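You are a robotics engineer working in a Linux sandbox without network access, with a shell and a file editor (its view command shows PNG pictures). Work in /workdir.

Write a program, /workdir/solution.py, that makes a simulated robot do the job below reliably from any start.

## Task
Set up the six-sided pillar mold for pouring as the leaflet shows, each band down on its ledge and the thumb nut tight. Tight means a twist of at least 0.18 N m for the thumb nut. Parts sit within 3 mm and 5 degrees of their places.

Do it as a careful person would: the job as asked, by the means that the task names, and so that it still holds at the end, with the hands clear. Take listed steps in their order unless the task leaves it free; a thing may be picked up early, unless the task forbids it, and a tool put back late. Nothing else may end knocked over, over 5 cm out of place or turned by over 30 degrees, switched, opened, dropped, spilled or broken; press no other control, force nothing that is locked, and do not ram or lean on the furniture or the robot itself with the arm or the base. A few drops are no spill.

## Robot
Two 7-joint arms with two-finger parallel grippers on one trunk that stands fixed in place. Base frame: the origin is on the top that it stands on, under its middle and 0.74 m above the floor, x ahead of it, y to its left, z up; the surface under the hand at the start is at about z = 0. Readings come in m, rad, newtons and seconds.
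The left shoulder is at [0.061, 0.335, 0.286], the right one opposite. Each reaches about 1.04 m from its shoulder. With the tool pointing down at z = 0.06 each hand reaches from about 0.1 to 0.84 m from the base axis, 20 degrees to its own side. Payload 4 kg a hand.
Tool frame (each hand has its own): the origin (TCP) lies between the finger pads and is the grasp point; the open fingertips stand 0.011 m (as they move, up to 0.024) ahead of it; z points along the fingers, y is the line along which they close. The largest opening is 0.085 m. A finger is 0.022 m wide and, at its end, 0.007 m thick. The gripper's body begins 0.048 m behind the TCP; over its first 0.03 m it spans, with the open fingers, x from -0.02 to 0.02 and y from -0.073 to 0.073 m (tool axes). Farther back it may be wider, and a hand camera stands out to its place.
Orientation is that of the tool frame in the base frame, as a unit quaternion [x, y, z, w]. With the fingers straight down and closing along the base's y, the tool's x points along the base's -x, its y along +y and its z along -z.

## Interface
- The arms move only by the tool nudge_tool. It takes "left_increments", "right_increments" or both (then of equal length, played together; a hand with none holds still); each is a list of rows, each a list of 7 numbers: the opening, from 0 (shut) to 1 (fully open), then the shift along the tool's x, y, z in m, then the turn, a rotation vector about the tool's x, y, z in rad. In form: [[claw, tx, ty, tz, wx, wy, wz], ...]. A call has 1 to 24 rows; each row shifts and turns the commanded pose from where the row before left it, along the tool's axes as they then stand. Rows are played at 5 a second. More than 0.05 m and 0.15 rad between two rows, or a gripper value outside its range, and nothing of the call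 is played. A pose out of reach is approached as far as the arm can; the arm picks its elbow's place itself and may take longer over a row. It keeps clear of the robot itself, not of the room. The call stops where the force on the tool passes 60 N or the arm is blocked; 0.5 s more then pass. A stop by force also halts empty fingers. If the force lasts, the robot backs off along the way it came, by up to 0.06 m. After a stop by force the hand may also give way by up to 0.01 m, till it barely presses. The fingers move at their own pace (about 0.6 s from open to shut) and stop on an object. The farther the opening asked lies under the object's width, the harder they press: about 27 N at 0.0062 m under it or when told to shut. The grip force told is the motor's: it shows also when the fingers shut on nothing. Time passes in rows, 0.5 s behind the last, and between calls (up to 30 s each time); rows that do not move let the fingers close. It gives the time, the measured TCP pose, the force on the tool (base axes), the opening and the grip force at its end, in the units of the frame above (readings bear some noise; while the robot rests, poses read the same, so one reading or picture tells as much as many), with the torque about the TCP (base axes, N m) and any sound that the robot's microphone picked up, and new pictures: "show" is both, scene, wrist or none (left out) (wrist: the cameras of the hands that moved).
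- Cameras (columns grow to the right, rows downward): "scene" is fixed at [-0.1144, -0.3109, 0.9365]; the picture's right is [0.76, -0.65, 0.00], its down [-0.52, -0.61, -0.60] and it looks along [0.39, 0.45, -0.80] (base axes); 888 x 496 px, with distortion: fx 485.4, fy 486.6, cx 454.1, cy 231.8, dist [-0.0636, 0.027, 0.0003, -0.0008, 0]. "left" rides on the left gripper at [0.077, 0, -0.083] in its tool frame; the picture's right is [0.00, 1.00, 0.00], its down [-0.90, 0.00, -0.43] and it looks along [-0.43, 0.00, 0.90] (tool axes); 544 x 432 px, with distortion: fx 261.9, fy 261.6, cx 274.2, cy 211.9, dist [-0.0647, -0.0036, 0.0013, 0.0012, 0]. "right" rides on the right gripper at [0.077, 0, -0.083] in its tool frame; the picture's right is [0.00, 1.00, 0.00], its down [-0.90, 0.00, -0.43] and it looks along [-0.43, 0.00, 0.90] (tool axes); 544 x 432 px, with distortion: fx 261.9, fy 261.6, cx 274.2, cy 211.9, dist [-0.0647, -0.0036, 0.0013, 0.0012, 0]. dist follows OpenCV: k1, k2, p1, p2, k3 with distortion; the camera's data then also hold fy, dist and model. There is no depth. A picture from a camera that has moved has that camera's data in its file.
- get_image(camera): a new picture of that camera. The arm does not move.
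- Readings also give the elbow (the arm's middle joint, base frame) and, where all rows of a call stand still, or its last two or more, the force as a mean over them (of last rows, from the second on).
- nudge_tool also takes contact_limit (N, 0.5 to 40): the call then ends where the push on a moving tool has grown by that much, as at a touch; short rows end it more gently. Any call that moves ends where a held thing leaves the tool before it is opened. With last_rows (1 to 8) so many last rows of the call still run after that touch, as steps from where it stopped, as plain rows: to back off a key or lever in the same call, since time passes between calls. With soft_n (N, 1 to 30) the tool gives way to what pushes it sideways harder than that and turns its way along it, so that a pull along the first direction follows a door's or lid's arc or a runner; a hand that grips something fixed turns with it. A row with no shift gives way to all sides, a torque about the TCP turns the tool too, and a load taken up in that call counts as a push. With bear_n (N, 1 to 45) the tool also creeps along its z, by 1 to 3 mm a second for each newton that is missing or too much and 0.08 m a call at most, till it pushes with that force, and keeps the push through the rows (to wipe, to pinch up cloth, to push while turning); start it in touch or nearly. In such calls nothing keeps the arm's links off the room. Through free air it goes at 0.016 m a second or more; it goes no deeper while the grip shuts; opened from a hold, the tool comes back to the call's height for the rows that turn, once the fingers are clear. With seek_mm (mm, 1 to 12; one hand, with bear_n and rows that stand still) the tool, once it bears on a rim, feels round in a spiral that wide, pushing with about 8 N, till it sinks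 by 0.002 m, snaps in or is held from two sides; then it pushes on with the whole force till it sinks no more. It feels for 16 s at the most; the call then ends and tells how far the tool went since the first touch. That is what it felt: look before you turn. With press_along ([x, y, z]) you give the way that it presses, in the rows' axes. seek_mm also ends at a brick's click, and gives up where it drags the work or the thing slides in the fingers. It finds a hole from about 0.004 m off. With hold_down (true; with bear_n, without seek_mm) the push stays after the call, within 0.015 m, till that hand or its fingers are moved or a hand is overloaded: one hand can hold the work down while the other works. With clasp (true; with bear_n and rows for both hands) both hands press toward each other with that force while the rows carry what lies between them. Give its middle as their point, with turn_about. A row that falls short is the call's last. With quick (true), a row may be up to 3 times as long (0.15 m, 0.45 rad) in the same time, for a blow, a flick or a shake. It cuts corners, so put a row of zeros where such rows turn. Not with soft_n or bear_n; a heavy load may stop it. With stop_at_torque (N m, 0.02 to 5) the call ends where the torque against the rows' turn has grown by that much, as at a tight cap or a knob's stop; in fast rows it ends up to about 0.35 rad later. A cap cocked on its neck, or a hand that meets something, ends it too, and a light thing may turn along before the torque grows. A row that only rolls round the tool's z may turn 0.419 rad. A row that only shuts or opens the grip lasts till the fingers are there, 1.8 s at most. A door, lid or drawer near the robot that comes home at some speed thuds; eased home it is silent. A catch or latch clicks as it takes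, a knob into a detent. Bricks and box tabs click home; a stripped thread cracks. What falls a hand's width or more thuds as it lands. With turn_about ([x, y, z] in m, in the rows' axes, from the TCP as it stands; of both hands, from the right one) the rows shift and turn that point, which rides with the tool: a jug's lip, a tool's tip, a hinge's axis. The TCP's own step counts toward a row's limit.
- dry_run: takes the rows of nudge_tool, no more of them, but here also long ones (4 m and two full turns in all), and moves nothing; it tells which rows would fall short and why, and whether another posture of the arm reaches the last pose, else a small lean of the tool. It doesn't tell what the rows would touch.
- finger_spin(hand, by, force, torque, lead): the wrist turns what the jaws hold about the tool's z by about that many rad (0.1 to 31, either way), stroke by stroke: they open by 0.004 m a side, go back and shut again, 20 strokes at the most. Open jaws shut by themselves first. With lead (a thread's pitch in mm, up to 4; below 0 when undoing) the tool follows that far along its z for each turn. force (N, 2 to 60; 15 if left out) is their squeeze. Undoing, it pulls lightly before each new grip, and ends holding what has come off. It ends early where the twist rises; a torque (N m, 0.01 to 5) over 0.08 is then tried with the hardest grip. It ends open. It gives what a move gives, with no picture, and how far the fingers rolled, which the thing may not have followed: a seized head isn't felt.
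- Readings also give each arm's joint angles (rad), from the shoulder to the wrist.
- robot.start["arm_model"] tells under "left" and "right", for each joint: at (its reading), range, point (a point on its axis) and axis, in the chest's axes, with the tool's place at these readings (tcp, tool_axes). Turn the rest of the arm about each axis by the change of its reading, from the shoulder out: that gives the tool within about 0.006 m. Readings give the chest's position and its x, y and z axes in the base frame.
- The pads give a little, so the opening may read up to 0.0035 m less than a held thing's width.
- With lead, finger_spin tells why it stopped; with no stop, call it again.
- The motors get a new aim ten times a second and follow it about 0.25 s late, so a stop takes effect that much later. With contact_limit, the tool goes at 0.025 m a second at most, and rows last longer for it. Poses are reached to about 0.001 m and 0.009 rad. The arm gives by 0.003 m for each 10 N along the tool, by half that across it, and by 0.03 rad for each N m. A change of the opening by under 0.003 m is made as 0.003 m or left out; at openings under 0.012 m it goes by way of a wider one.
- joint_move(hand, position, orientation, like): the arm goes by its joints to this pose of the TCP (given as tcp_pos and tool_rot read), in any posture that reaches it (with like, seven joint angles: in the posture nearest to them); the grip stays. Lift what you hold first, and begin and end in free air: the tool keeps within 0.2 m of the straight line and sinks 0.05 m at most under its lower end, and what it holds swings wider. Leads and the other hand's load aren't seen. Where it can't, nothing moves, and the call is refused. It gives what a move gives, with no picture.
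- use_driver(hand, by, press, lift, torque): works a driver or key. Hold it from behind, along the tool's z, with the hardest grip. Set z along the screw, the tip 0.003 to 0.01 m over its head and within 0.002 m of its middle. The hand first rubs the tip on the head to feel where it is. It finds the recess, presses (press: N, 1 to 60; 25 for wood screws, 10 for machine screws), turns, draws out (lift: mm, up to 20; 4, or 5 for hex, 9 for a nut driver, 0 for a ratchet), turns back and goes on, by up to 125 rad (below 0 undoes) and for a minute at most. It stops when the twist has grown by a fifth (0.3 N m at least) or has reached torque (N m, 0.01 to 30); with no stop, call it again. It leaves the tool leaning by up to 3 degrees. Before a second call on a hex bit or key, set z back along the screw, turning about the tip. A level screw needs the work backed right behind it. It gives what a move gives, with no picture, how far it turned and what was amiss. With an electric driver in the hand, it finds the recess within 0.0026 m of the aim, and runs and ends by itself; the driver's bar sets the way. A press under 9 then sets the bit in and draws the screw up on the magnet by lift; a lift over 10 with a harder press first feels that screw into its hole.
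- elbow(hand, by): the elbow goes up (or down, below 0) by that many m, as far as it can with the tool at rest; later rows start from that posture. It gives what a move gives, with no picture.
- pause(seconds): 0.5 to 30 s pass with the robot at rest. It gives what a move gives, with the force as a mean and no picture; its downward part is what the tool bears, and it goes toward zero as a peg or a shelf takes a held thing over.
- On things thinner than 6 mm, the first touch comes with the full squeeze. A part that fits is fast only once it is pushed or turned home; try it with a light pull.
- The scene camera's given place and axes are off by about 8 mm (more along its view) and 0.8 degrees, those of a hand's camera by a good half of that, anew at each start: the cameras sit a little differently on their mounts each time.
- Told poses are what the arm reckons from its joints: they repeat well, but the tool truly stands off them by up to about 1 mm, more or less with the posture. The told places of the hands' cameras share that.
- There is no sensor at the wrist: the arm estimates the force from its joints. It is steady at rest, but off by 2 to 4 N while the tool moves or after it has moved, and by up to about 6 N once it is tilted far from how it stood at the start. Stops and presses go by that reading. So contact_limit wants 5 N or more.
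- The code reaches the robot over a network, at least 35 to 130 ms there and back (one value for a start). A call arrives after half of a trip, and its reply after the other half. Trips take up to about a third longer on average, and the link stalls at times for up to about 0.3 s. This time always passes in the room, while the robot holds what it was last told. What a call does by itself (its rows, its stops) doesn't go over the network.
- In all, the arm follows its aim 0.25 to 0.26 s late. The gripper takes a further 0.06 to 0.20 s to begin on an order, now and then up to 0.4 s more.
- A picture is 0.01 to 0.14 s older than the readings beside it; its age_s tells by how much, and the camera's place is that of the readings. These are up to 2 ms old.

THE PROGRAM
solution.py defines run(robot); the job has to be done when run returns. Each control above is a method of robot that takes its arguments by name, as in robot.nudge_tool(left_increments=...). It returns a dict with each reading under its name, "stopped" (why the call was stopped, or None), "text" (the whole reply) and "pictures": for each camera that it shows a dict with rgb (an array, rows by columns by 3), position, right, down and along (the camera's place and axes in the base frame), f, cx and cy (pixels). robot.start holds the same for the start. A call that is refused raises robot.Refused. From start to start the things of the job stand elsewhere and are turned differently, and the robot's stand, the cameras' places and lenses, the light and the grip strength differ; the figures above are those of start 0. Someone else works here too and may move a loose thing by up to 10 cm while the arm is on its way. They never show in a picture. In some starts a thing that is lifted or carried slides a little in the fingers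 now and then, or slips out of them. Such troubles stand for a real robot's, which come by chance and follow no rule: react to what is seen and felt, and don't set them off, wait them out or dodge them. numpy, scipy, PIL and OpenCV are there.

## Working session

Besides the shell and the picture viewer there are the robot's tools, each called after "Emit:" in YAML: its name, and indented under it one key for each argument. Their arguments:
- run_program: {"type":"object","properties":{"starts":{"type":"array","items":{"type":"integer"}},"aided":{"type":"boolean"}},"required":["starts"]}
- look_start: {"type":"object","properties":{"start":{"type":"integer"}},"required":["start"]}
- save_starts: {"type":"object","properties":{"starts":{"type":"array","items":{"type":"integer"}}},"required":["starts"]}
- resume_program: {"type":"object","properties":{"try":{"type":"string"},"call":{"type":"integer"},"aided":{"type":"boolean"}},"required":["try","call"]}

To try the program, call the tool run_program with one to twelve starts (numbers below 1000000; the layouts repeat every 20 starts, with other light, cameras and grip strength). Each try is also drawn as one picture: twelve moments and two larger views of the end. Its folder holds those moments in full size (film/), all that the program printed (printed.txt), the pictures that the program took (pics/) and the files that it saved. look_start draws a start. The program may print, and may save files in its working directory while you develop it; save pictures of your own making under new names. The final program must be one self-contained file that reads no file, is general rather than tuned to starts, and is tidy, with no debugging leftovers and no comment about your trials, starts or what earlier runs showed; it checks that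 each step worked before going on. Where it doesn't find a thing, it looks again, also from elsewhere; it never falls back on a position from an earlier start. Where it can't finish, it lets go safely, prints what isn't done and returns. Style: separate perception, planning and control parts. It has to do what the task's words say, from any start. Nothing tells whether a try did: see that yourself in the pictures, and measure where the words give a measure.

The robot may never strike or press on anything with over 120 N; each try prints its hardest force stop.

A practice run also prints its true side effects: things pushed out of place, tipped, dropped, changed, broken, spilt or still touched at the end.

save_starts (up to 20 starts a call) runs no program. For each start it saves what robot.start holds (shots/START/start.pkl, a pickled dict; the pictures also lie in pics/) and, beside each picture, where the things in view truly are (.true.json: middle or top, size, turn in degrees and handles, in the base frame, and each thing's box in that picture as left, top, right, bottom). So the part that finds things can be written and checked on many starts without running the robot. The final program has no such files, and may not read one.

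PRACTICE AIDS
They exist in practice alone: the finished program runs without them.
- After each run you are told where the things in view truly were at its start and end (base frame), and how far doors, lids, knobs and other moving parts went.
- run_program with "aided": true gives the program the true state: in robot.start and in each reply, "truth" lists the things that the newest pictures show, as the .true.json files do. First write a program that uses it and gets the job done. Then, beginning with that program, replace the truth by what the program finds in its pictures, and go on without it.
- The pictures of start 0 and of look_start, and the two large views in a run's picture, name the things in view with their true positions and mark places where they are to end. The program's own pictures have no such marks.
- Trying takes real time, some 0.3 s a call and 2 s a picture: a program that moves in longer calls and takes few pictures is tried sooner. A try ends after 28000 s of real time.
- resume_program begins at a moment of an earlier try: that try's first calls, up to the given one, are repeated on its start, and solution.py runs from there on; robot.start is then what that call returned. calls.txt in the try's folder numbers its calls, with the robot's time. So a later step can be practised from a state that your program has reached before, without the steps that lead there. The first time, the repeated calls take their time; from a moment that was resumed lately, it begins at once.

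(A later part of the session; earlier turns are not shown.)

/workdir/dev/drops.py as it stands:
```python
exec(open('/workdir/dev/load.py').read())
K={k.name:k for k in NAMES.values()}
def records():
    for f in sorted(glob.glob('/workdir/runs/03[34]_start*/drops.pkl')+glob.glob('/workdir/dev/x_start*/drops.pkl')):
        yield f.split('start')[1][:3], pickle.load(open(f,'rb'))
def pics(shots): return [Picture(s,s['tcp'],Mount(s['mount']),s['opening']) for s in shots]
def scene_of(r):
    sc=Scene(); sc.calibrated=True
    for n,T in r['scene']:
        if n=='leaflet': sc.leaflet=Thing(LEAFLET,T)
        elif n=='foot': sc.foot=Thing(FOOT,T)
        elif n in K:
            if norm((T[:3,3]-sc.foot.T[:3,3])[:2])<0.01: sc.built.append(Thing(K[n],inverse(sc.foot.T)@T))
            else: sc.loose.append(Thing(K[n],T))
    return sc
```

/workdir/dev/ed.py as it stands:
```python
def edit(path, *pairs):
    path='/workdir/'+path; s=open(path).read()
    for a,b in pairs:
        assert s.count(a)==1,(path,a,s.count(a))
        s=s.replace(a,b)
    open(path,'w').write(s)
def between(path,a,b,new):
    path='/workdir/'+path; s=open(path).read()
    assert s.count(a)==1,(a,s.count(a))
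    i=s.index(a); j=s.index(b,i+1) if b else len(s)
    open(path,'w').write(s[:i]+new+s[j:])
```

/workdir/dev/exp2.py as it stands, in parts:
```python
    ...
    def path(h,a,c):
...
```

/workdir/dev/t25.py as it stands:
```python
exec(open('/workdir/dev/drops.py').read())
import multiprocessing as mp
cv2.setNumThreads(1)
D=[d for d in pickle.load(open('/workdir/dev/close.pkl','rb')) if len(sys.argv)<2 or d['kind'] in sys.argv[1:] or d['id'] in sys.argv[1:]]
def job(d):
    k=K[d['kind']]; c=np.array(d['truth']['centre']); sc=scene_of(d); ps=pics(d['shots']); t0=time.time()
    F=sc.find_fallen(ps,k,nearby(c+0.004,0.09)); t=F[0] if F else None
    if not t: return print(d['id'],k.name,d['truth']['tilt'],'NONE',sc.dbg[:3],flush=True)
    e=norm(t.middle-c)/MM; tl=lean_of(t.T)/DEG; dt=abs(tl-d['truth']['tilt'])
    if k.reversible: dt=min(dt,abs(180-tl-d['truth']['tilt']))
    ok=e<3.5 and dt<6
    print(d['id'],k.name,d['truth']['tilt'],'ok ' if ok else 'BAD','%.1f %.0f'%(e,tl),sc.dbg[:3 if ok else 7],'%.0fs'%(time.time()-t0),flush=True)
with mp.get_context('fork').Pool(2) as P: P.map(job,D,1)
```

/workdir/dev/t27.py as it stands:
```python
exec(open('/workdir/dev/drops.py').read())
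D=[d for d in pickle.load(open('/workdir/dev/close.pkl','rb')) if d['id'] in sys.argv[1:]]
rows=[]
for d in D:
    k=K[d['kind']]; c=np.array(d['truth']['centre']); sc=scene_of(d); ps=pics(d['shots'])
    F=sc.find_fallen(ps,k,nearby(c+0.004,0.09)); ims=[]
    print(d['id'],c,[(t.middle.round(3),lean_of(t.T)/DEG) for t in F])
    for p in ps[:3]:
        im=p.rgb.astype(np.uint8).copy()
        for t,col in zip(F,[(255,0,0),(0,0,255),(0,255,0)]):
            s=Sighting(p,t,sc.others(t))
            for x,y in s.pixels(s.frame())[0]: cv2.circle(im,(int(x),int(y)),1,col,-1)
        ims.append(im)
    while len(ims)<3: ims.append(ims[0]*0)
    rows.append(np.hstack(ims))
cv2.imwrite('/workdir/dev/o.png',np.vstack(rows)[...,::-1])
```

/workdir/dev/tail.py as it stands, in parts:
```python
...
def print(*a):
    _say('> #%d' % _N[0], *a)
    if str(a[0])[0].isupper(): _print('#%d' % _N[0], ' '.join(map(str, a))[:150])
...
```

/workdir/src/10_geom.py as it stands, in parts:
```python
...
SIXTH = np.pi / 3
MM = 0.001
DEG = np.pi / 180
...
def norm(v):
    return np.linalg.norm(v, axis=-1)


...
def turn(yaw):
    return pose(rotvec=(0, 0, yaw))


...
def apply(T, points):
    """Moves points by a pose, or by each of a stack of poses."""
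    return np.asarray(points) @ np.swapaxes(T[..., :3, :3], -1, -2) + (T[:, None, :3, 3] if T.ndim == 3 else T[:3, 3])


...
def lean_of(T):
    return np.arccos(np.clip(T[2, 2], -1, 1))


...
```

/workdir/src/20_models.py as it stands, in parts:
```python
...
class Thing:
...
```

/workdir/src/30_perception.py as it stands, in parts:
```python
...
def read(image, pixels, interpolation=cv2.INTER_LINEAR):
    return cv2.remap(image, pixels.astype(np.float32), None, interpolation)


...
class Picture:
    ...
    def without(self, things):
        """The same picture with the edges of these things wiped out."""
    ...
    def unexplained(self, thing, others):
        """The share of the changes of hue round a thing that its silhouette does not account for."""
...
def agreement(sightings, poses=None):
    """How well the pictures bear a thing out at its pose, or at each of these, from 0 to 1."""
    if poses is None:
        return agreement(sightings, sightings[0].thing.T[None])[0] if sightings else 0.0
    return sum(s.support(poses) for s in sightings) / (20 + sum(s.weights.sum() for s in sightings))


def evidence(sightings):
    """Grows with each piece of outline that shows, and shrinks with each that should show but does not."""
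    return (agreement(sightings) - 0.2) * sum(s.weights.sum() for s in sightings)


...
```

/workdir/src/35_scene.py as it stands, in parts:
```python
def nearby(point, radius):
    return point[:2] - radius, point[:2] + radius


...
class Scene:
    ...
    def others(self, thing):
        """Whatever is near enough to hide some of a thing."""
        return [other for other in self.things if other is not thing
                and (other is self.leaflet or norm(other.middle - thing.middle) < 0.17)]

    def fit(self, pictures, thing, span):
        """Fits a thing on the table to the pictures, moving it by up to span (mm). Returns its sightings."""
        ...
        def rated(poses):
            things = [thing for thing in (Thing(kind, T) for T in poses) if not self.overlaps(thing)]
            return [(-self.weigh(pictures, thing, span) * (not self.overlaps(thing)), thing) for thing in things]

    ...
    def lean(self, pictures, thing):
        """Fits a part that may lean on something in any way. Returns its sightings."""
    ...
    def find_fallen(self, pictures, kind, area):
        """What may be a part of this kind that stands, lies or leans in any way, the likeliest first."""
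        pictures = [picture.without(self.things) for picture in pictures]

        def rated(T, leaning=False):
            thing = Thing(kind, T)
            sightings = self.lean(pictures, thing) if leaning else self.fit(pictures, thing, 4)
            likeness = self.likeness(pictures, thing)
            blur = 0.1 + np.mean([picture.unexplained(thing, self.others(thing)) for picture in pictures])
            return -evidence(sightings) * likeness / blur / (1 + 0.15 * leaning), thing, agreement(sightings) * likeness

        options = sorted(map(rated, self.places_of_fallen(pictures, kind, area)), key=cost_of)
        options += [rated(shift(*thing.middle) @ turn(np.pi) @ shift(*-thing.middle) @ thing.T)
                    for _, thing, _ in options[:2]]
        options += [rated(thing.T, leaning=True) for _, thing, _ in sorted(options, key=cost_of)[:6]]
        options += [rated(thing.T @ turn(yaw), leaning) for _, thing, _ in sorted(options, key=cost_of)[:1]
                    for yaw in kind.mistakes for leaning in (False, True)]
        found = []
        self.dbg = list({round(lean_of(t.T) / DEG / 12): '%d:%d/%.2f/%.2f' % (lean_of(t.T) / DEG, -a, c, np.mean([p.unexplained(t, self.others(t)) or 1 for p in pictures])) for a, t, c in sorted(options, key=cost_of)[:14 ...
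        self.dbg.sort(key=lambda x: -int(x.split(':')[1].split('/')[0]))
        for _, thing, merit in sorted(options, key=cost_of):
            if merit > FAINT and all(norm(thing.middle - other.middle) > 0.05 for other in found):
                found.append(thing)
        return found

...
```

```bash
cd /workdir; export OMP_NUM_THREADS=1; sed -n '/#286 narrow/,/#326/p' runs/037_start209/log.txt | cut -c1-150; grep -n "#2[45][0-9]\|#26[0-9]" runs/037_start304/log.txt | cut -c1-150 | tail -14
```

```text
> #286 narrow band: [-0.9 -0.2  0.7] mm, [-0.4  0.1 -0.1] degrees
   #286 grasp ('right', 'centering cap', 2, array([-95.,  -0.,  -0.]), array([ 0.398, -0.366,  0.024]))
   #289 track centering cap True [ 397.6 -364.3] 24.5 agr 0.54
   #291 track centering cap False [ 397.6 -364.3] 24.5 agr -0.01
> #291 Setback: the centering cap does not show between the fingers.
   #292 grasp ('right', 'centering cap', 2, array([-96.,   0.,  -0.]), array([ 0.398, -0.364,  0.024]))
   #294 grasp ('right', 'centering cap', 0, array([-34.,  -0.,   0.]), array([ 0.453, -0.35 ,  0.024]))
   #296 track centering cap True [ 452.4 -349.9] 25.4 agr 0.53
   #298 track centering cap True [ 451.8 -349.7] 25.6 agr 0.55
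   #298 track centering cap True [ 452.  -349.7] 25.6 agr 0.56
   #303 feel left [-0.2  0.2  0.7] F [-0.2  0.1  0.8]
   #307 grip 0.0000 -> 0.0560 F 20.5
   #309 load centering cap True agr 0.63 open 0.0560 drift [0. 0. 0.] [0. 0. 0.]
   #311 load centering cap True agr 0.51 open 0.0560 drift [ 0.  0. -0.] [-0.1  0.  -0. ]
   #311 track foot True [361.9  -3.2] 14.7 agr 0.61
   #313 feel left [ 0.6 -0.   0.7] F [ 0.  -0.3 -0.8]
   #314 load centering cap True agr 0.51 open 0.0560 drift [ 0.1  0.  -0.1] [-0.1  0.  -0. ]
   #314 track foot True [361.8  -3.2] 14.7 agr 0.57
   #319 feel left [-0.3  0.6  3.5] F [-0.2 -1.3  7.8]
   #320 grip 0.0772 -> 0.0772 F 0.1
   #325 track foot True [362.   -3.6] 14.7 agr 0.59
> #325 centering cap: [ 0.3 -0.3  1.3] mm, [-0.2  0.2 -0. ] degrees
   #325 grasp ('left', 'thumb nut', 5, array([-71.,   0.,   0.]), array([ 0.36 , -0.227,  0.03 ]))
   #329 track thumb nut True [ 360.4 -225.4] 16.4 agr 0.73
   #331 track thumb nut True [ 360.1 -224.6] 20.8 agr 0.73
   #331 track thumb nut True [ 360.2 -225. ] 20.3 agr 0.80
   #336 feel left [-0.1 -0.8 -0.5] F [-0.9 -0.2 -1.3]
   #338 grip 0.0000 -> 0.0275 F 20.8
   #340 load thumb nut True agr 0.68 open 0.0275 drift [0. 0. 0.] [0. 0. 0.]
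   #341 SOUND heard: thud
   #341 nudge_tool stopped: stopped in row 5 (left hand): the held thing left the tool; the commanded pose is now the measured one [-0.4 -1.4 -0.6]
> #341 Setback: the left hand was stopped: stopped in row 5 (left hand): the held thing left the tool; the commanded pose is now the measured one.
> #342 Setback: the thumb nut is not in the hand.
   #343 grip 0.0125 -> 0.0127 F 0.0
   #352 found thumb nut 4 ['0:535/0.84/0.15', '177:266/0.55/0.15', '51:150/0.59/0.40', '90:18/0.25/0.36'] [(array([ 0.362, -0.227,  0.01 ]), 0)]
   #359 found thumb nut 3 ['0:564/0.81/0.20', '6:448/0.77/0.21', '179:309/0.56/0.20', '51:208/0.50/0.28', '89:120/0.37/0.26'] [(array([ 0.362, -0.227,
   #359 grasp ('left', 'thumb nut', 0, array([-62.,   0.,  -0.]), array([ 0.362, -0.227,  0.03 ]))
   #361 track thumb nut True [ 361.8 -226.9] 175.0 agr 0.74
   #363 track thumb nut True [ 361.5 -226.3] 168.0 agr 0.77
   #363 track thumb nut True [ 361.5 -226.3] 166.6 agr 0.82
   #368 feel left [ 0.   0.1 -0.8] F [-2.7 -0.3 -0.5]
   #372 grip 0.0000 -> 0.0280 F 20.6
   #374 load thumb nut True agr 0.68 open 0.0280 drift [0. 0. 0.] [0. 0. 0.]
   #376 load thumb nut True agr 0.74 open 0.0280 drift [ 0.1 -0.  -0.1] [-0.  -0.1  0. ]
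   #376 track foot True [361.8  -3.4] 14.8 agr 0.66
   #379 feel left [-1.   0.   0.4] F [-1.7 -1.3 -1.2]
   #380 load thumb nut True agr 0.75 open 0.0280 drift [ 0.1  0.  -0.1] [-0.1 -0.   0.2]
   #380 track foot True [361.8  -3.8] 14.8 agr 0.66
   #385 feel left [ 0.2 -0.   2.7] F [-2.1  1.1  3.5]
> #386 spin None 0.1668 0.0415
> #387 spin None 0.1672 0.042
   #388 finger_spin stopped: the twist at the wrist rose to the torque asked for [-1.7 -2.4 -0.2]
> #388 spin the twist at the wrist rose to the torque asked for 0.1672 0.0415
   #389 grip 0.0436 -> 0.0447 F 0.0
   #398 grip 0.0000 -> 0.0275 F 20.5
> #406 Twist on the nut: 0.23 N m. 0.17625000000000002 [0.114 0.074 0.214 0.214 0.144 0.154 0.414]
   #407 grip 0.0436 -> 0.0440 F 0.1
   #412 track foot True [361.4  -3.3] 14.6 agr 0.67
> #412 thumb nut: [0.2 0.3 0.8] mm, [ 0.3 -0.1 -1. ] degrees
> #414 The mold is set up.
93:   #246 feel left [0.3 0.  0.3] F [-2.   1.2  0.6]
94:   #247 grip 0.0808 -> 0.0812 F 0.0
95:   #252 track foot True [373.1  20.5] 23.3 agr 0.54
96:> #252 wide band: [ 0.4 -0.5 -0.3] mm, [-0.4 -0.4  0.4] degrees
97:   #252 grasp ('right', 'narrow band', 0, array([-31.,  -0.,   0.]), array([ 0.68 , -0.206,  0.024]))
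98:   #255 track narrow band True [ 679.  -203.7] 28.3 agr 0.82
99:   #257 track narrow band False [ 679.  -203.7] 28.3 agr 0.01
100:> #257 Setback: the narrow band does not show between the fingers.
101:   #258 grasp ('right', 'narrow band', 0, array([-32.,   0.,   0.]), array([ 0.679, -0.204,  0.024]))
102:   #260 grasp ('right', 'narrow band', 0, array([-32.,   0.,   0.]), array([ 0.62 , -0.192,  0.024]))
103:   #262 track narrow band True [ 620.5 -191.6] 28.4 agr 0.82
104:   #264 track narrow band True [ 620.1 -191.5] 28.4 agr 0.83
105:   #264 track narrow band True [ 620.1 -191.5] 28.4 agr 0.84
106:   #269 feel left [ 0.5  0.2 -0.8] F [0.9 1.2 0.1]
```

```bash
cd /workdir; sleep 560; wc -l dev/t25.out dev/t18.out; grep -v " ok " dev/t25.out | cut -c1-150
```

```text
  91 dev/t25.out
  91 total
201.0 wick pin 106 BAD 13.2 100 ['105:45/0.24/0.83', '99:31/0.27/0.89', '87:0/0.20/0.94', '70:-15/0.13/0.90', '0:-17/-0.02/1.00'] 14s
204.1 mold half 93 BAD 47.8 93 ['92:276/0.41/0.45', '86:98/0.31/0.72'] 29s
207.1 mold half 90 BAD 15.4 89 ['89:276/0.47/0.60', '91:38/0.24/0.66', '8:-5/0.16/0.92', '165:-22/0.15/0.88', '20:-27/0.06/0.91', '0:-30/0.07/0.94'] 2
213.2 mold half 87 BAD 36.4 93 ['92:367/0.45/0.46', '87:314/0.56/0.80', '75:93/0.29/0.65'] 29swc: dev/t18.out: No such file or directory
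```

```bash
cd /workdir; export OMP_NUM_THREADS=1; python dev/t27.py 207.1
```

```text
207.1 [0.397 0.187 0.022] [(array([0.411, 0.193, 0.018]), np.float64(89.44579471608223))]
```

View /workdir/dev/o.png

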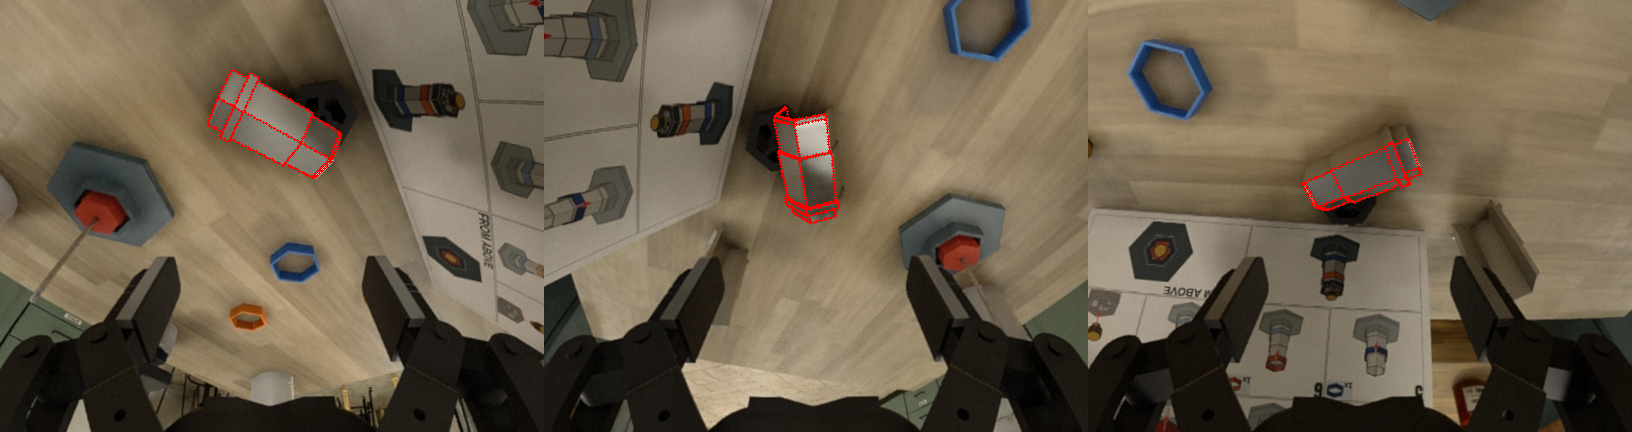

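```bash
cd /workdir; export OMP_NUM_THREADS=1; cat > dev/t33.py <<'E'
exec(open('/workdir/dev/drops.py').read())
d=[d for d in pickle.load(open('/workdir/dev/close.pkl','rb')) if d['id']==sys.argv[1]][0]
k=K[d['kind']]; c=np.array(d['truth']['centre']); sc=scene_of(d); ps=pics(d['shots'])
F=sc.find_fallen(ps,k,nearby(c+0.004,0.09)); ps=[p.without(sc.things) for p in ps]
print([(t.kind.name,t.middle) for t in sc.loose])
for yaw in (0,SIXTH,-SIXTH):
    for mode in ('fit','lean','lean2'):
        t=Thing(k,F[0].T@turn(yaw)); s=sc.fit(ps,t,4) if mode=='fit' else sc.lean(ps,t)
        if mode=='lean2': s=sc.lean(ps,t)
        print(round(yaw/DEG),mode,norm(t.middle-c)/MM,lean_of(t.T)/DEG,evidence(s),agreement(s),np.mean([p.unexplained(t,sc.others(t)) for p in ps]),apply(t.T,k.solid.corners)[:,2].min())
E
python dev/t33.py 207.1; cat dev/t18.out | cut -c1-220
```

```text
[('narrow band', array([ 0.185, -0.06 ,  0.008])), ('thumb nut', array([ 0.385, -0.111,  0.01 ])), ('mold half', array([0.464, 0.333, 0.055])), ('centering cap', array([0.392, 0.171, 0.007]))]
0 fit 15.376869451079994 89.44579174838833 195.78221506952542 0.4742621399277248 0.5975014612498598 -0.015974200249159506
0 lean 17.56951381790502 91.58443026950212 36.642914596205166 0.24276412348272966 0.6620443096042126 -0.0012543437440971535
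0 lean2 17.66856238528592 91.50070110794589 37.45122459884222 0.24370443885907533 0.6618527353889506 -0.0012537001553037976
60 fit 1.1934152733527723 89.44579216769014 202.7990218392405 0.442642688411519 0.7377600314233073 -0.0013278283616712499
60 lean 1.1293375805854622 89.45249710172705 209.9510784983085 0.4441431022761587 0.7388332848895137 -0.0013641309032522298
60 lean2 1.1358564336136556 89.45544752677318 209.70504783589283 0.4438050654091875 0.7388926893239235 -0.0013683848309067864
-60 fit 25.873660691766602 89.44579424064597 68.89253708765918 0.31278041304885834 0.8117913763926227 -0.024850731239010403
-60 lean 15.639938867354624 78.76470334452596 -48.3126155210929 0.1334573388659109 0.7946799605454992 0.001367511569077006
-60 lean2 15.547334482084674 77.99586283304714 -50.40225042411414 0.13253270297948788 0.8108283070672052 0.00045393009480392335cat: dev/t18.out: No such file or directory
```

```bash
cd /workdir; export OMP_NUM_THREADS=1; python - <<'E'
import sys; sys.path.insert(0,'/workdir/dev')
from ed import *
edit('src/35_scene.py',("""        options += [rated(thing.T @ turn(yaw), leaning) for _, thing, _ in sorted(options, key=cost_of)[:1]
                    for yaw in kind.mistakes for leaning in (False, True)]
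""","""        options += [rated(thing.T @ turn(yaw), leaning=lean_of(thing.T) > DEG)
                    for _, thing, _ in sorted(options, key=cost_of)[:1] for yaw in kind.mistakes]
"""))
E
python dev/t25.py 207.1 202.0; ps aux --sort=-%cpu | head -6 | cut -c1-150; wc -l dev/t25.out; sleep 400; cut -c1-200 dev/t18.out
```

```text
202.0 mold half 21 ok  0.9 21 ['21:135/0.43/0.89', '161:47/0.29/0.95', '4:7/0.19/0.93'] 57s
207.1 mold half 90 ok  1.1 89 ['89:217/0.44/0.74', '91:38/0.24/0.66', '8:-5/0.16/0.92'] 60s
USER       PID %CPU %MEM    VSZ   RSS TTY      STAT START   TIME COMMAND
root         1  0.3  0.3  66304 14204 ?        S<Ll Dec29   2:51 /process_api --firecracker-init --addr 0.0.0.0:2024 --max-ws-buffer-size 32768 --bloc
98 dev/t25.out
100 20 8 band 1.4 a0.77 l1.00 | band 1.8 a0.73 l1.00 |  nut 0.8 a0.80 l1.00 | seal 0.6 a0.72 l1.00 |  pin 0.6 a0.62 l1.00 |  cap 1.3 a0.48 l1.00 | half 0.5 a0.36 l1.00 | half 1.4 a0.30 l0.98 65s
101 20 8 band 0.9 a0.78 l0.98 | band 0.4 a0.79 l1.00 |  nut 0.3 a0.86 l1.00 | seal 0.6 a0.76 l1.00 |  pin 1.1 a0.60 l1.00 |  cap 0.8 a0.53 l1.00 | half 0.6 a0.44 l1.00 | half 0.7 a0.38 l1.00 69s
102 20 8 band 0.9 a0.84 l0.99 | band 1.8 a0.77 l0.99 |  nut 1.5 a0.85 l0.98 | seal 1.0 a0.77 l0.99 |  pin 0.8 a0.63 l1.00 |  cap 0.6 a0.61 l1.00 | half 0.1 a0.54 l0.95 | half 0.7 a0.49 l0.99 59s
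103 20 8 band 1.2 a0.83 l1.00 | band 0.6 a0.84 l1.00 |  nut 0.3 a0.87 l0.99 | seal 0.9 a0.80 l1.00 |  pin 0.3 a0.74 l1.00 |  cap 0.6 a0.59 l1.00 | half 0.8 a0.56 l1.00 | half 0.7 a0.43 l1.00 61s
104 20 8 band 0.9 a0.82 l1.00 | band 0.8 a0.81 l1.00 |  nut 1.1 a0.85 l1.00 | seal 0.2 a0.81 l1.00 |  pin 1.7 a0.62 l1.00 |  cap 0.8 a0.59 l1.00 | half 0.7 a0.49 l1.00 | half 2.1 a0.42 l0.94 51s
105 20 8 band 1.0 a0.81 l1.00 | band 0.7 a0.79 l1.00 |  nut 1.0 a0.84 l1.00 | seal 0.4 a0.82 l1.00 |  pin 0.8 a0.68 l1.00 |  cap 0.1 a0.58 l1.00 | half 0.1 a0.45 l1.00 | half 1.3 a0.40 l1.00 46s
107 20 8 band 0.4 a0.84 l1.00 | band 0.3 a0.82 l1.00 |  nut 1.1 a0.84 l1.00 | seal 0.7 a0.74 l1.00 |  pin 0.4 a0.74 l1.00 |  cap 0.4 a0.50 l1.00 | half 1.5 a0.50 l1.00 | half 1.0 a0.42 l0.99 50s
106 20 8 band 1.6 a0.80 l1.00 | band 1.3 a0.82 l1.00 |  nut 0.9 a0.90 l1.00 | seal 1.3 a0.78 l1.00 |  pin 0.7 a0.70 l1.00 |  cap 1.3 a0.60 l1.00 | half 1.9 a0.41 l1.00 | half 1.3 a0.40 l0.99 54s
108 20 8 band 0.3 a0.80 l1.00 | band 0.3 a0.82 l1.00 |  nut 0.7 a0.75 l1.00 | seal 0.5 a0.77 l1.00 |  pin 1.0 a0.72 l1.00 |  cap 1.0 a0.60 l1.00 | half 1.6 a0.49 l1.00 | half 0.8 a0.38 l0.99 50s
109 20 8 band 2.7 a0.78 l1.00 | band 1.9 a0.80 l1.00 |  nut 1.0 a0.90 l1.00 | seal 0.8 a0.83 l1.00 |  pin 0.8 a0.74 l1.00 |  cap 1.4 a0.57 l1.00 | half 0.9 a0.45 l0.99 | half 0.4 a0.42 l1.00 50s
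110 20 8 band 1.0 a0.80 l0.99 | band 0.3 a0.81 l1.00 |  nut 1.1 a0.89 l1.00 | seal 1.3 a0.80 l1.00 |  pin 0.9 a0.68 l1.00 |  cap 0.7 a0.59 l1.00 | half 1.3 a0.45 l1.00 | half 1.1 a0.44 l1.00 45s
111 20 8 band 1.4 a0.80 l0.99 | band 0.5 a0.80 l0.98 |  nut 1.2 a0.83 l1.00 | seal 1.5 a0.75 l1.00 |  pin 1.4 a0.70 l1.00 |  cap 1.0 a0.55 l1.00 | half 1.1 a0.43 l1.00 | half 2.4 a0.39 l1.00 48s
112 20 8 band 1.9 a0.80 l0.98 | band 1.1 a0.80 l1.00 |  nut 0.4 a0.87 l1.00 | seal 0.9 a0.77 l1.00 |  pin 1.4 a0.65 l1.00 |  cap 0.3 a0.52 l1.00 | half 1.1 a0.47 l0.99 | half 0.9 a0.44 l1.00 48s
113 20 8 band 1.7 a0.82 l1.00 | band 1.3 a0.80 l1.00 |  nut 0.6 a0.87 l1.00 | seal 0.5 a0.81 l1.00 |  pin 0.6 a0.72 l1.00 |  cap 0.3 a0.59 l1.00 | half 1.0 a0.48 l0.97 | half 0.3 a0.40 l1.00 47s
114 20 8 band 0.6 a0.84 l1.00 | band 1.2 a0.79 l0.99 |  nut 0.9 a0.86 l1.00 | seal 0.5 a0.78 l1.00 |  pin 0.2 a0.67 l1.00 |  cap 0.5 a0.59 l1.00 | half 0.6 a0.50 l0.83 | half 0.2 a0.41 l1.00 49s
115 20 8 band 1.2 a0.81 l1.00 | band 1.9 a0.79 l1.00 |  nut 0.9 a0.86 l0.98 | seal 0.8 a0.82 l1.00 |  pin 0.1 a0.69 l1.00 |  cap 0.3 a0.47 l1.00 | half 0.7 a0.45 l0.96 | half 0.7 a0.43 l1.00 57s
116 20 8 band 0.6 a0.82 l1.00 | band 1.5 a0.80 l1.00 |  nut 0.9 a0.87 l1.00 | seal 0.5 a0.78 l1.00 |  pin 0.8 a0.69 l1.00 |  cap 1.2 a0.61 l1.00 | half 0.8 a0.47 l1.00 | half 1.1 a0.46 l1.00 57s
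```

```bash
cd /workdir; ps aux | grep -E "python|t18|t22|t16" | grep -v grep; tail -n 25 dev/t18.out dev/t22.out dev/t16.out; wc -l src/*.py; cat mk.sh; cat dev/cfg.py | cut -c1-200
```

```text
==> dev/t18.out <==
100 20 8 band 1.4 a0.77 l1.00 | band 1.8 a0.73 l1.00 |  nut 0.8 a0.80 l1.00 | seal 0.6 a0.72 l1.00 |  pin 0.6 a0.62 l1.00 |  cap 1.3 a0.48 l1.00 | half 0.5 a0.36 l1.00 | half 1.4 a0.30 l0.98 65s
101 20 8 band 0.9 a0.78 l0.98 | band 0.4 a0.79 l1.00 |  nut 0.3 a0.86 l1.00 | seal 0.6 a0.76 l1.00 |  pin 1.1 a0.60 l1.00 |  cap 0.8 a0.53 l1.00 | half 0.6 a0.44 l1.00 | half 0.7 a0.38 l1.00 69s
102 20 8 band 0.9 a0.84 l0.99 | band 1.8 a0.77 l0.99 |  nut 1.5 a0.85 l0.98 | seal 1.0 a0.77 l0.99 |  pin 0.8 a0.63 l1.00 |  cap 0.6 a0.61 l1.00 | half 0.1 a0.54 l0.95 | half 0.7 a0.49 l0.99 59s
103 20 8 band 1.2 a0.83 l1.00 | band 0.6 a0.84 l1.00 |  nut 0.3 a0.87 l0.99 | seal 0.9 a0.80 l1.00 |  pin 0.3 a0.74 l1.00 |  cap 0.6 a0.59 l1.00 | half 0.8 a0.56 l1.00 | half 0.7 a0.43 l1.00 61s
104 20 8 band 0.9 a0.82 l1.00 | band 0.8 a0.81 l1.00 |  nut 1.1 a0.85 l1.00 | seal 0.2 a0.81 l1.00 |  pin 1.7 a0.62 l1.00 |  cap 0.8 a0.59 l1.00 | half 0.7 a0.49 l1.00 | half 2.1 a0.42 l0.94 51s
105 20 8 band 1.0 a0.81 l1.00 | band 0.7 a0.79 l1.00 |  nut 1.0 a0.84 l1.00 | seal 0.4 a0.82 l1.00 |  pin 0.8 a0.68 l1.00 |  cap 0.1 a0.58 l1.00 | half 0.1 a0.45 l1.00 | half 1.3 a0.40 l1.00 46s
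107 20 8 band 0.4 a0.84 l1.00 | band 0.3 a0.82 l1.00 |  nut 1.1 a0.84 l1.00 | seal 0.7 a0.74 l1.00 |  pin 0.4 a0.74 l1.00 |  cap 0.4 a0.50 l1.00 | half 1.5 a0.50 l1.00 | half 1.0 a0.42 l0.99 50s
106 20 8 band 1.6 a0.80 l1.00 | band 1.3 a0.82 l1.00 |  nut 0.9 a0.90 l1.00 | seal 1.3 a0.78 l1.00 |  pin 0.7 a0.70 l1.00 |  cap 1.3 a0.60 l1.00 | half 1.9 a0.41 l1.00 | half 1.3 a0.40 l0.99 54s
108 20 8 band 0.3 a0.80 l1.00 | band 0.3 a0.82 l1.00 |  nut 0.7 a0.75 l1.00 | seal 0.5 a0.77 l1.00 |  pin 1.0 a0.72 l1.00 |  cap 1.0 a0.60 l1.00 | half 1.6 a0.49 l1.00 | half 0.8 a0.38 l0.99 50s
109 20 8 band 2.7 a0.78 l1.00 | band 1.9 a0.80 l1.00 |  nut 1.0 a0.90 l1.00 | seal 0.8 a0.83 l1.00 |  pin 0.8 a0.74 l1.00 |  cap 1.4 a0.57 l1.00 | half 0.9 a0.45 l0.99 | half 0.4 a0.42 l1.00 50s
110 20 8 band 1.0 a0.80 l0.99 | band 0.3 a0.81 l1.00 |  nut 1.1 a0.89 l1.00 | seal 1.3 a0.80 l1.00 |  pin 0.9 a0.68 l1.00 |  cap 0.7 a0.59 l1.00 | half 1.3 a0.45 l1.00 | half 1.1 a0.44 l1.00 45s
111 20 8 band 1.4 a0.80 l0.99 | band 0.5 a0.80 l0.98 |  nut 1.2 a0.83 l1.00 | seal 1.5 a0.75 l1.00 |  pin 1.4 a0.70 l1.00 |  cap 1.0 a0.55 l1.00 | half 1.1 a0.43 l1.00 | half 2.4 a0.39 l1.00 48s
112 20 8 band 1.9 a0.80 l0.98 | band 1.1 a0.80 l1.00 |  nut 0.4 a0.87 l1.00 | seal 0.9 a0.77 l1.00 |  pin 1.4 a0.65 l1.00 |  cap 0.3 a0.52 l1.00 | half 1.1 a0.47 l0.99 | half 0.9 a0.44 l1.00 48s
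113 20 8 band 1.7 a0.82 l1.00 | band 1.3 a0.80 l1.00 |  nut 0.6 a0.87 l1.00 | seal 0.5 a0.81 l1.00 |  pin 0.6 a0.72 l1.00 |  cap 0.3 a0.59 l1.00 | half 1.0 a0.48 l0.97 | half 0.3 a0.40 l1.00 47s
114 20 8 band 0.6 a0.84 l1.00 | band 1.2 a0.79 l0.99 |  nut 0.9 a0.86 l1.00 | seal 0.5 a0.78 l1.00 |  pin 0.2 a0.67 l1.00 |  cap 0.5 a0.59 l1.00 | half 0.6 a0.50 l0.83 | half 0.2 a0.41 l1.00 49s
115 20 8 band 1.2 a0.81 l1.00 | band 1.9 a0.79 l1.00 |  nut 0.9 a0.86 l0.98 | seal 0.8 a0.82 l1.00 |  pin 0.1 a0.69 l1.00 |  cap 0.3 a0.47 l1.00 | half 0.7 a0.45 l0.96 | half 0.7 a0.43 l1.00 57s
116 20 8 band 0.6 a0.82 l1.00 | band 1.5 a0.80 l1.00 |  nut 0.9 a0.87 l1.00 | seal 0.5 a0.78 l1.00 |  pin 0.8 a0.69 l1.00 |  cap 1.2 a0.61 l1.00 | half 0.8 a0.47 l1.00 | half 1.1 a0.46 l1.00 57s
117 20 8 band 0.6 a0.79 l1.00 | band 0.8 a0.77 l1.00 |  nut 0.4 a0.83 l0.99 | seal 0.5 a0.73 l0.96 |  pin 1.1 a0.66 l1.00 |  cap 1.2 a0.52 l1.00 | half 1.3 a0.41 l1.00 | half 1.4 a0.38 l1.00 61s
118 20 8 band 1.2 a0.82 l1.00 | band 0.6 a0.81 l1.00 |  nut 0.5 a0.89 l1.00 | seal 0.7 a0.76 l1.00 |  pin 0.7 a0.68 l1.00 |  cap 1.1 a0.55 l1.00 | half 1.0 a0.44 l1.00 | half 0.2 a0.38 l0.96 51s
119 20 8 band 1.1 a0.82 l0.99 | band 1.0 a0.80 l0.99 |  nut 0.3 a0.83 l1.00 | seal 0.8 a0.77 l1.00 |  pin 1.4 a0.66 l1.00 |  cap 0.7 a0.60 l1.00 | half 1.6 a0.40 l0.99 | half 0.7 a0.34 l1.00 52s

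==> dev/t22.out <==
_start120 147 True true agr 0.61 got 0.64 0 0 2.2s
_start120 188 True true agr 0.43 got 0.49 0 0 2.2s
_start121 177 True true agr 0.44 got 0.46 0 0 2.7s
_start121 210 True true agr 0.63 got 0.64 0 0 2.7s
_start125 145 True true agr 0.62 got 0.64 0 0 2.6s
_start125 181 True true agr 0.59 got 0.63 0 0 2.2s
_start126 150 True true agr 0.56 got 0.57 0 0 2.0s
_start126 185 True true agr 0.65 got 0.66 0 0 2.4s
_start127 148 True true agr 0.51 got 0.53 0 0 1.9s
_start127 184 True true agr 0.60 got 0.61 0 0 2.4s
_start127 211 True true agr 0.52 got 0.52 0 0 2.5s
_start128 148 True true agr 0.67 got 0.67 0 0 2.4s
_start128 185 True true agr 0.66 got 0.68 0 0 2.2s
_start129 142 True true agr 0.54 got 0.56 0 0 2.3s
_start129 198 True true agr 0.49 got 0.51 0 0 2.1s
_start130 151 True true agr 0.54 got 0.55 0 0 2.1s
_start130 177 True true agr 0.50 got 0.52 0 0 2.1s

==> dev/t16.out <==
207.4 thumb nut       0 ok  | err   1.0 tilt   1 (1, ['1:177/0.55/0.45', '89:0/0.07/0.95', '39:0/0.05/0.97']) | err   2.5 tilt   0 (1, ['0:125/0.56/0.53', '180:0/0.00/1.00', '51:0/0.00/1.00']) 13s
209.0 thumb nut       0 ok  | err   0.8 tilt   0 (1, ['0:530/0.85/0.16', '178:265/0.55/0.16', '51:205/0.56/0.23']) | err   0.8 tilt   0 (1, ['0:455/0.85/0.21', '176:237/0.57/0.20', '51:144/0.53/0.35']) 12s
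209.1 seal          180 ok  | err   0.7 tilt 180 (1, ['180:639/0.80/0.16', '15:566/0.65/0.19', '0:484/0.64/0.25']) | err   0.4 tilt 180 (1, ['179:811/0.80/0.13', '25:522/0.63/0.18', '0:339/0.49/0.25']) 12s
209.2 wick pin      100 ok  | err   1.1 tilt 100 (1, ['99:112/0.51/0.95', '85:41/0.31/0.97', '0:0/0.00/0.98']) | err   1.7 tilt 100 (1, ['99:156/0.56/0.93', '112:63/0.35/0.96', '85:49/0.31/0.99']) 24s
209.3 narrow band     0 ok  | err   0.5 tilt   0 (1, ['0:859/0.79/0.33', '90:-3/0.01/0.70']) | err   0.6 tilt   0 (1, ['0:1286/0.85/0.27', '15:249/0.48/0.71', '89:-7/0.03/0.92']) 11s
208.4 mold half       0 ok  | err   1.2 tilt   0 (1, ['0:169/0.40/0.84', '49:12/0.18/0.95', '13:12/0.19/0.95']) | err   1.5 tilt   0 (1, ['0:192/0.40/0.70', '12:-21/0.13/0.97', '166:-24/0.10/0.97']) 72s
209.4 wide band       0 ok  | err   0.4 tilt   0 (1, ['0:1673/0.85/0.19']) | err   0.5 tilt   0 (1, ['0:1996/0.86/0.16', '76:1/0.04/1.00', '7:-8/0.02/0.99']) 12s
208.5 seal           98 ok  | err   0.9 tilt  98 (1, ['98:634/0.63/0.11', '79:415/0.60/0.20', '23:151/0.40/0.40']) | err   0.7 tilt  98 (1, ['98:840/0.64/0.09', '80:425/0.56/0.19', '10:157/0.40/0.34']) 13s
209.5 centering cap 159 ok  | err   0.7 tilt 159 (1, ['158:170/0.37/0.68', '22:71/0.30/0.71', '180:41/0.25/0.85']) | err   0.6 tilt 159 (1, ['158:228/0.40/0.64', '21:78/0.30/0.70', '0:26/0.23/0.80']) 16s
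208.6 wide band     162 ok  | err   0.6 tilt  19 (1, ['18:1322/0.77/0.20', '0:660/0.69/0.42']) | err   0.7 tilt  18 (1, ['18:1523/0.79/0.16', '0:536/0.63/0.48']) 15s
210.0 centering cap   0 BAD none ['0:0/0.00/0.78', '6:0/0.00/0.78', '171:0/0.00/0.77', '180:0/0.01/0.77'] 8s
210.1 narrow band   180 ok  | err   0.6 tilt   0 (1, ['0:1011/0.84/0.35', '90:-1/0.01/1.00']) | err   0.4 tilt   0 (1, ['0:1170/0.86/0.31', '11:0/0.01/1.00', '44:-4/0.01/0.96']) 11s
210.2 wide band       0 ok  | err   0.5 tilt   0 (1, ['0:1729/0.85/0.20', '12:0/0.01/0.90', '90:-7/0.01/0.99']) | err   0.7 tilt   0 (1, ['0:2111/0.86/0.16', '29:-9/0.02/1.00', '33:-10/0.02/1.00']) 9s
208.7 mold half      93 ok  | err   1.1 tilt  93 (1, ['92:1243/0.67/0.17', '88:793/0.57/0.20']) | err   0.4 tilt  93 (1, ['92:1717/0.70/0.15', '87:1019/0.60/0.19', '72:395/0.37/0.29']) 74s
211.0 narrow band     0 ok  | err   0.9 tilt   0 (1, ['0:1055/0.83/0.34']) | err   0.5 tilt   0 (1, ['0:1218/0.86/0.30', '23:-8/0.02/1.00']) 12s
210.3 mold half      93 ok  | err   0.9 tilt  93 (1, ['92:932/0.61/0.21', '88:626/0.54/0.24']) | err   0.9 tilt  93 (1, ['92:1134/0.55/0.17', '88:572/0.45/0.23', '71:-3/0.20/0.53']) 77s
211.1 centering cap 180 ok  | err   0.6 tilt 180 (1, ['179:430/0.56/0.65', '0:226/0.49/0.65', '172:0/0.01/0.70']) | err   0.6 tilt 180 (1, ['179:437/0.59/0.68', '0:192/0.46/0.71', '69:-9/0.06/0.97']) 15s
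210.4 thumb nut     180 ok  | err   0.2 tilt 180 (1, ['180:212/0.63/0.34', '0:138/0.58/0.48', '51:87/0.47/0.46']) | err   1.0 tilt 180 (1, ['180:244/0.68/0.32', '0:86/0.46/0.53', '51:65/0.42/0.50']) 14s
212.0 wick pin      100 ok  | err   0.6 tilt 100 (1, ['99:124/0.56/0.93', '85:57/0.35/0.90', '70:22/0.25/0.93']) | err   0.8 tilt 100 (1, ['99:189/0.60/0.82', '84:101/0.42/0.91', '111:89/0.39/0.86']) 24s
211.2 mold half      93 ok  | err   1.2 tilt  93 (1, ['92:900/0.57/0.19', '88:709/0.50/0.20']) | err   1.1 tilt  93 (1, ['93:713/0.55/0.28', '88:526/0.47/0.29']) 78s
211.3 wide band      17 ok  | err   1.9 tilt  18 (1, ['17:909/0.70/0.26', '0:478/0.57/0.50']) | err   1.0 tilt  17 (1, ['17:1066/0.74/0.25', '0:335/0.53/0.69', '77:13/0.08/0.81']) 11s
211.4 thumb nut      48 ok  | err   3.0 tilt   0 (1, ['0:286/0.71/0.27', '8:273/0.75/0.26', '51:266/0.61/0.18']) | err   0.5 tilt  51 (1, ['51:334/0.64/0.14', '0:260/0.61/0.23', '6:243/0.63/0.23']) 11s
212.1 mold half      93 ok  | err   2.3 tilt  93 (1, ['92:947/0.60/0.25', '88:640/0.53/0.28']) | err   1.5 tilt  93 (1, ['92:1050/0.59/0.22', '88:646/0.53/0.28', '72:91/0.26/0.45']) 73s
211.5 wick pin      100 ok  | err   0.2 tilt 100 (2, ['99:154/0.59/0.84', '84:94/0.43/0.90', '69:61/0.34/0.91']) | err   0.7 tilt 100 (1, ['99:169/0.65/0.94', '85:85/0.41/0.95', '69:31/0.27/0.98']) 21s
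212.2 mold half      93 ok  | err   1.2 tilt  93 (1, ['92:731/0.51/0.20', '89:429/0.42/0.24']) | err   0.8 tilt  93 (1, ['92:1032/0.51/0.16', '89:483/0.40/0.21', '72:3/0.20/0.45']) 70s
    19 src/00_head.py
   249 src/10_geom.py
   241 src/20_models.py
   372 src/30_perception.py
   284 src/35_scene.py
   453 src/40_planning.py
   651 src/50_control.py
  2269 total
#!/bin/sh
cd /workdir; cat src/*.py > solution.py; [ "$1" = final ] || cat dev/cfg.py dev/tail.py >> solution.py; python -m pyflakes solution.py 2>/dev/null; python -c "import ast;ast.parse(open('solution.py').read())"; wc -l solution.py
_DROPS = {}; _UNTIL = 0; _SEED = 0
_STATE = {'mounts': {'left': [[-0.0032558305617136963, -0.9028401838433483, -0.42996395430903567, 0.07510337586963559], [0.9999863515077604, -0.0011825833502963304, -0.005089036727881671, 0.0044329062
```

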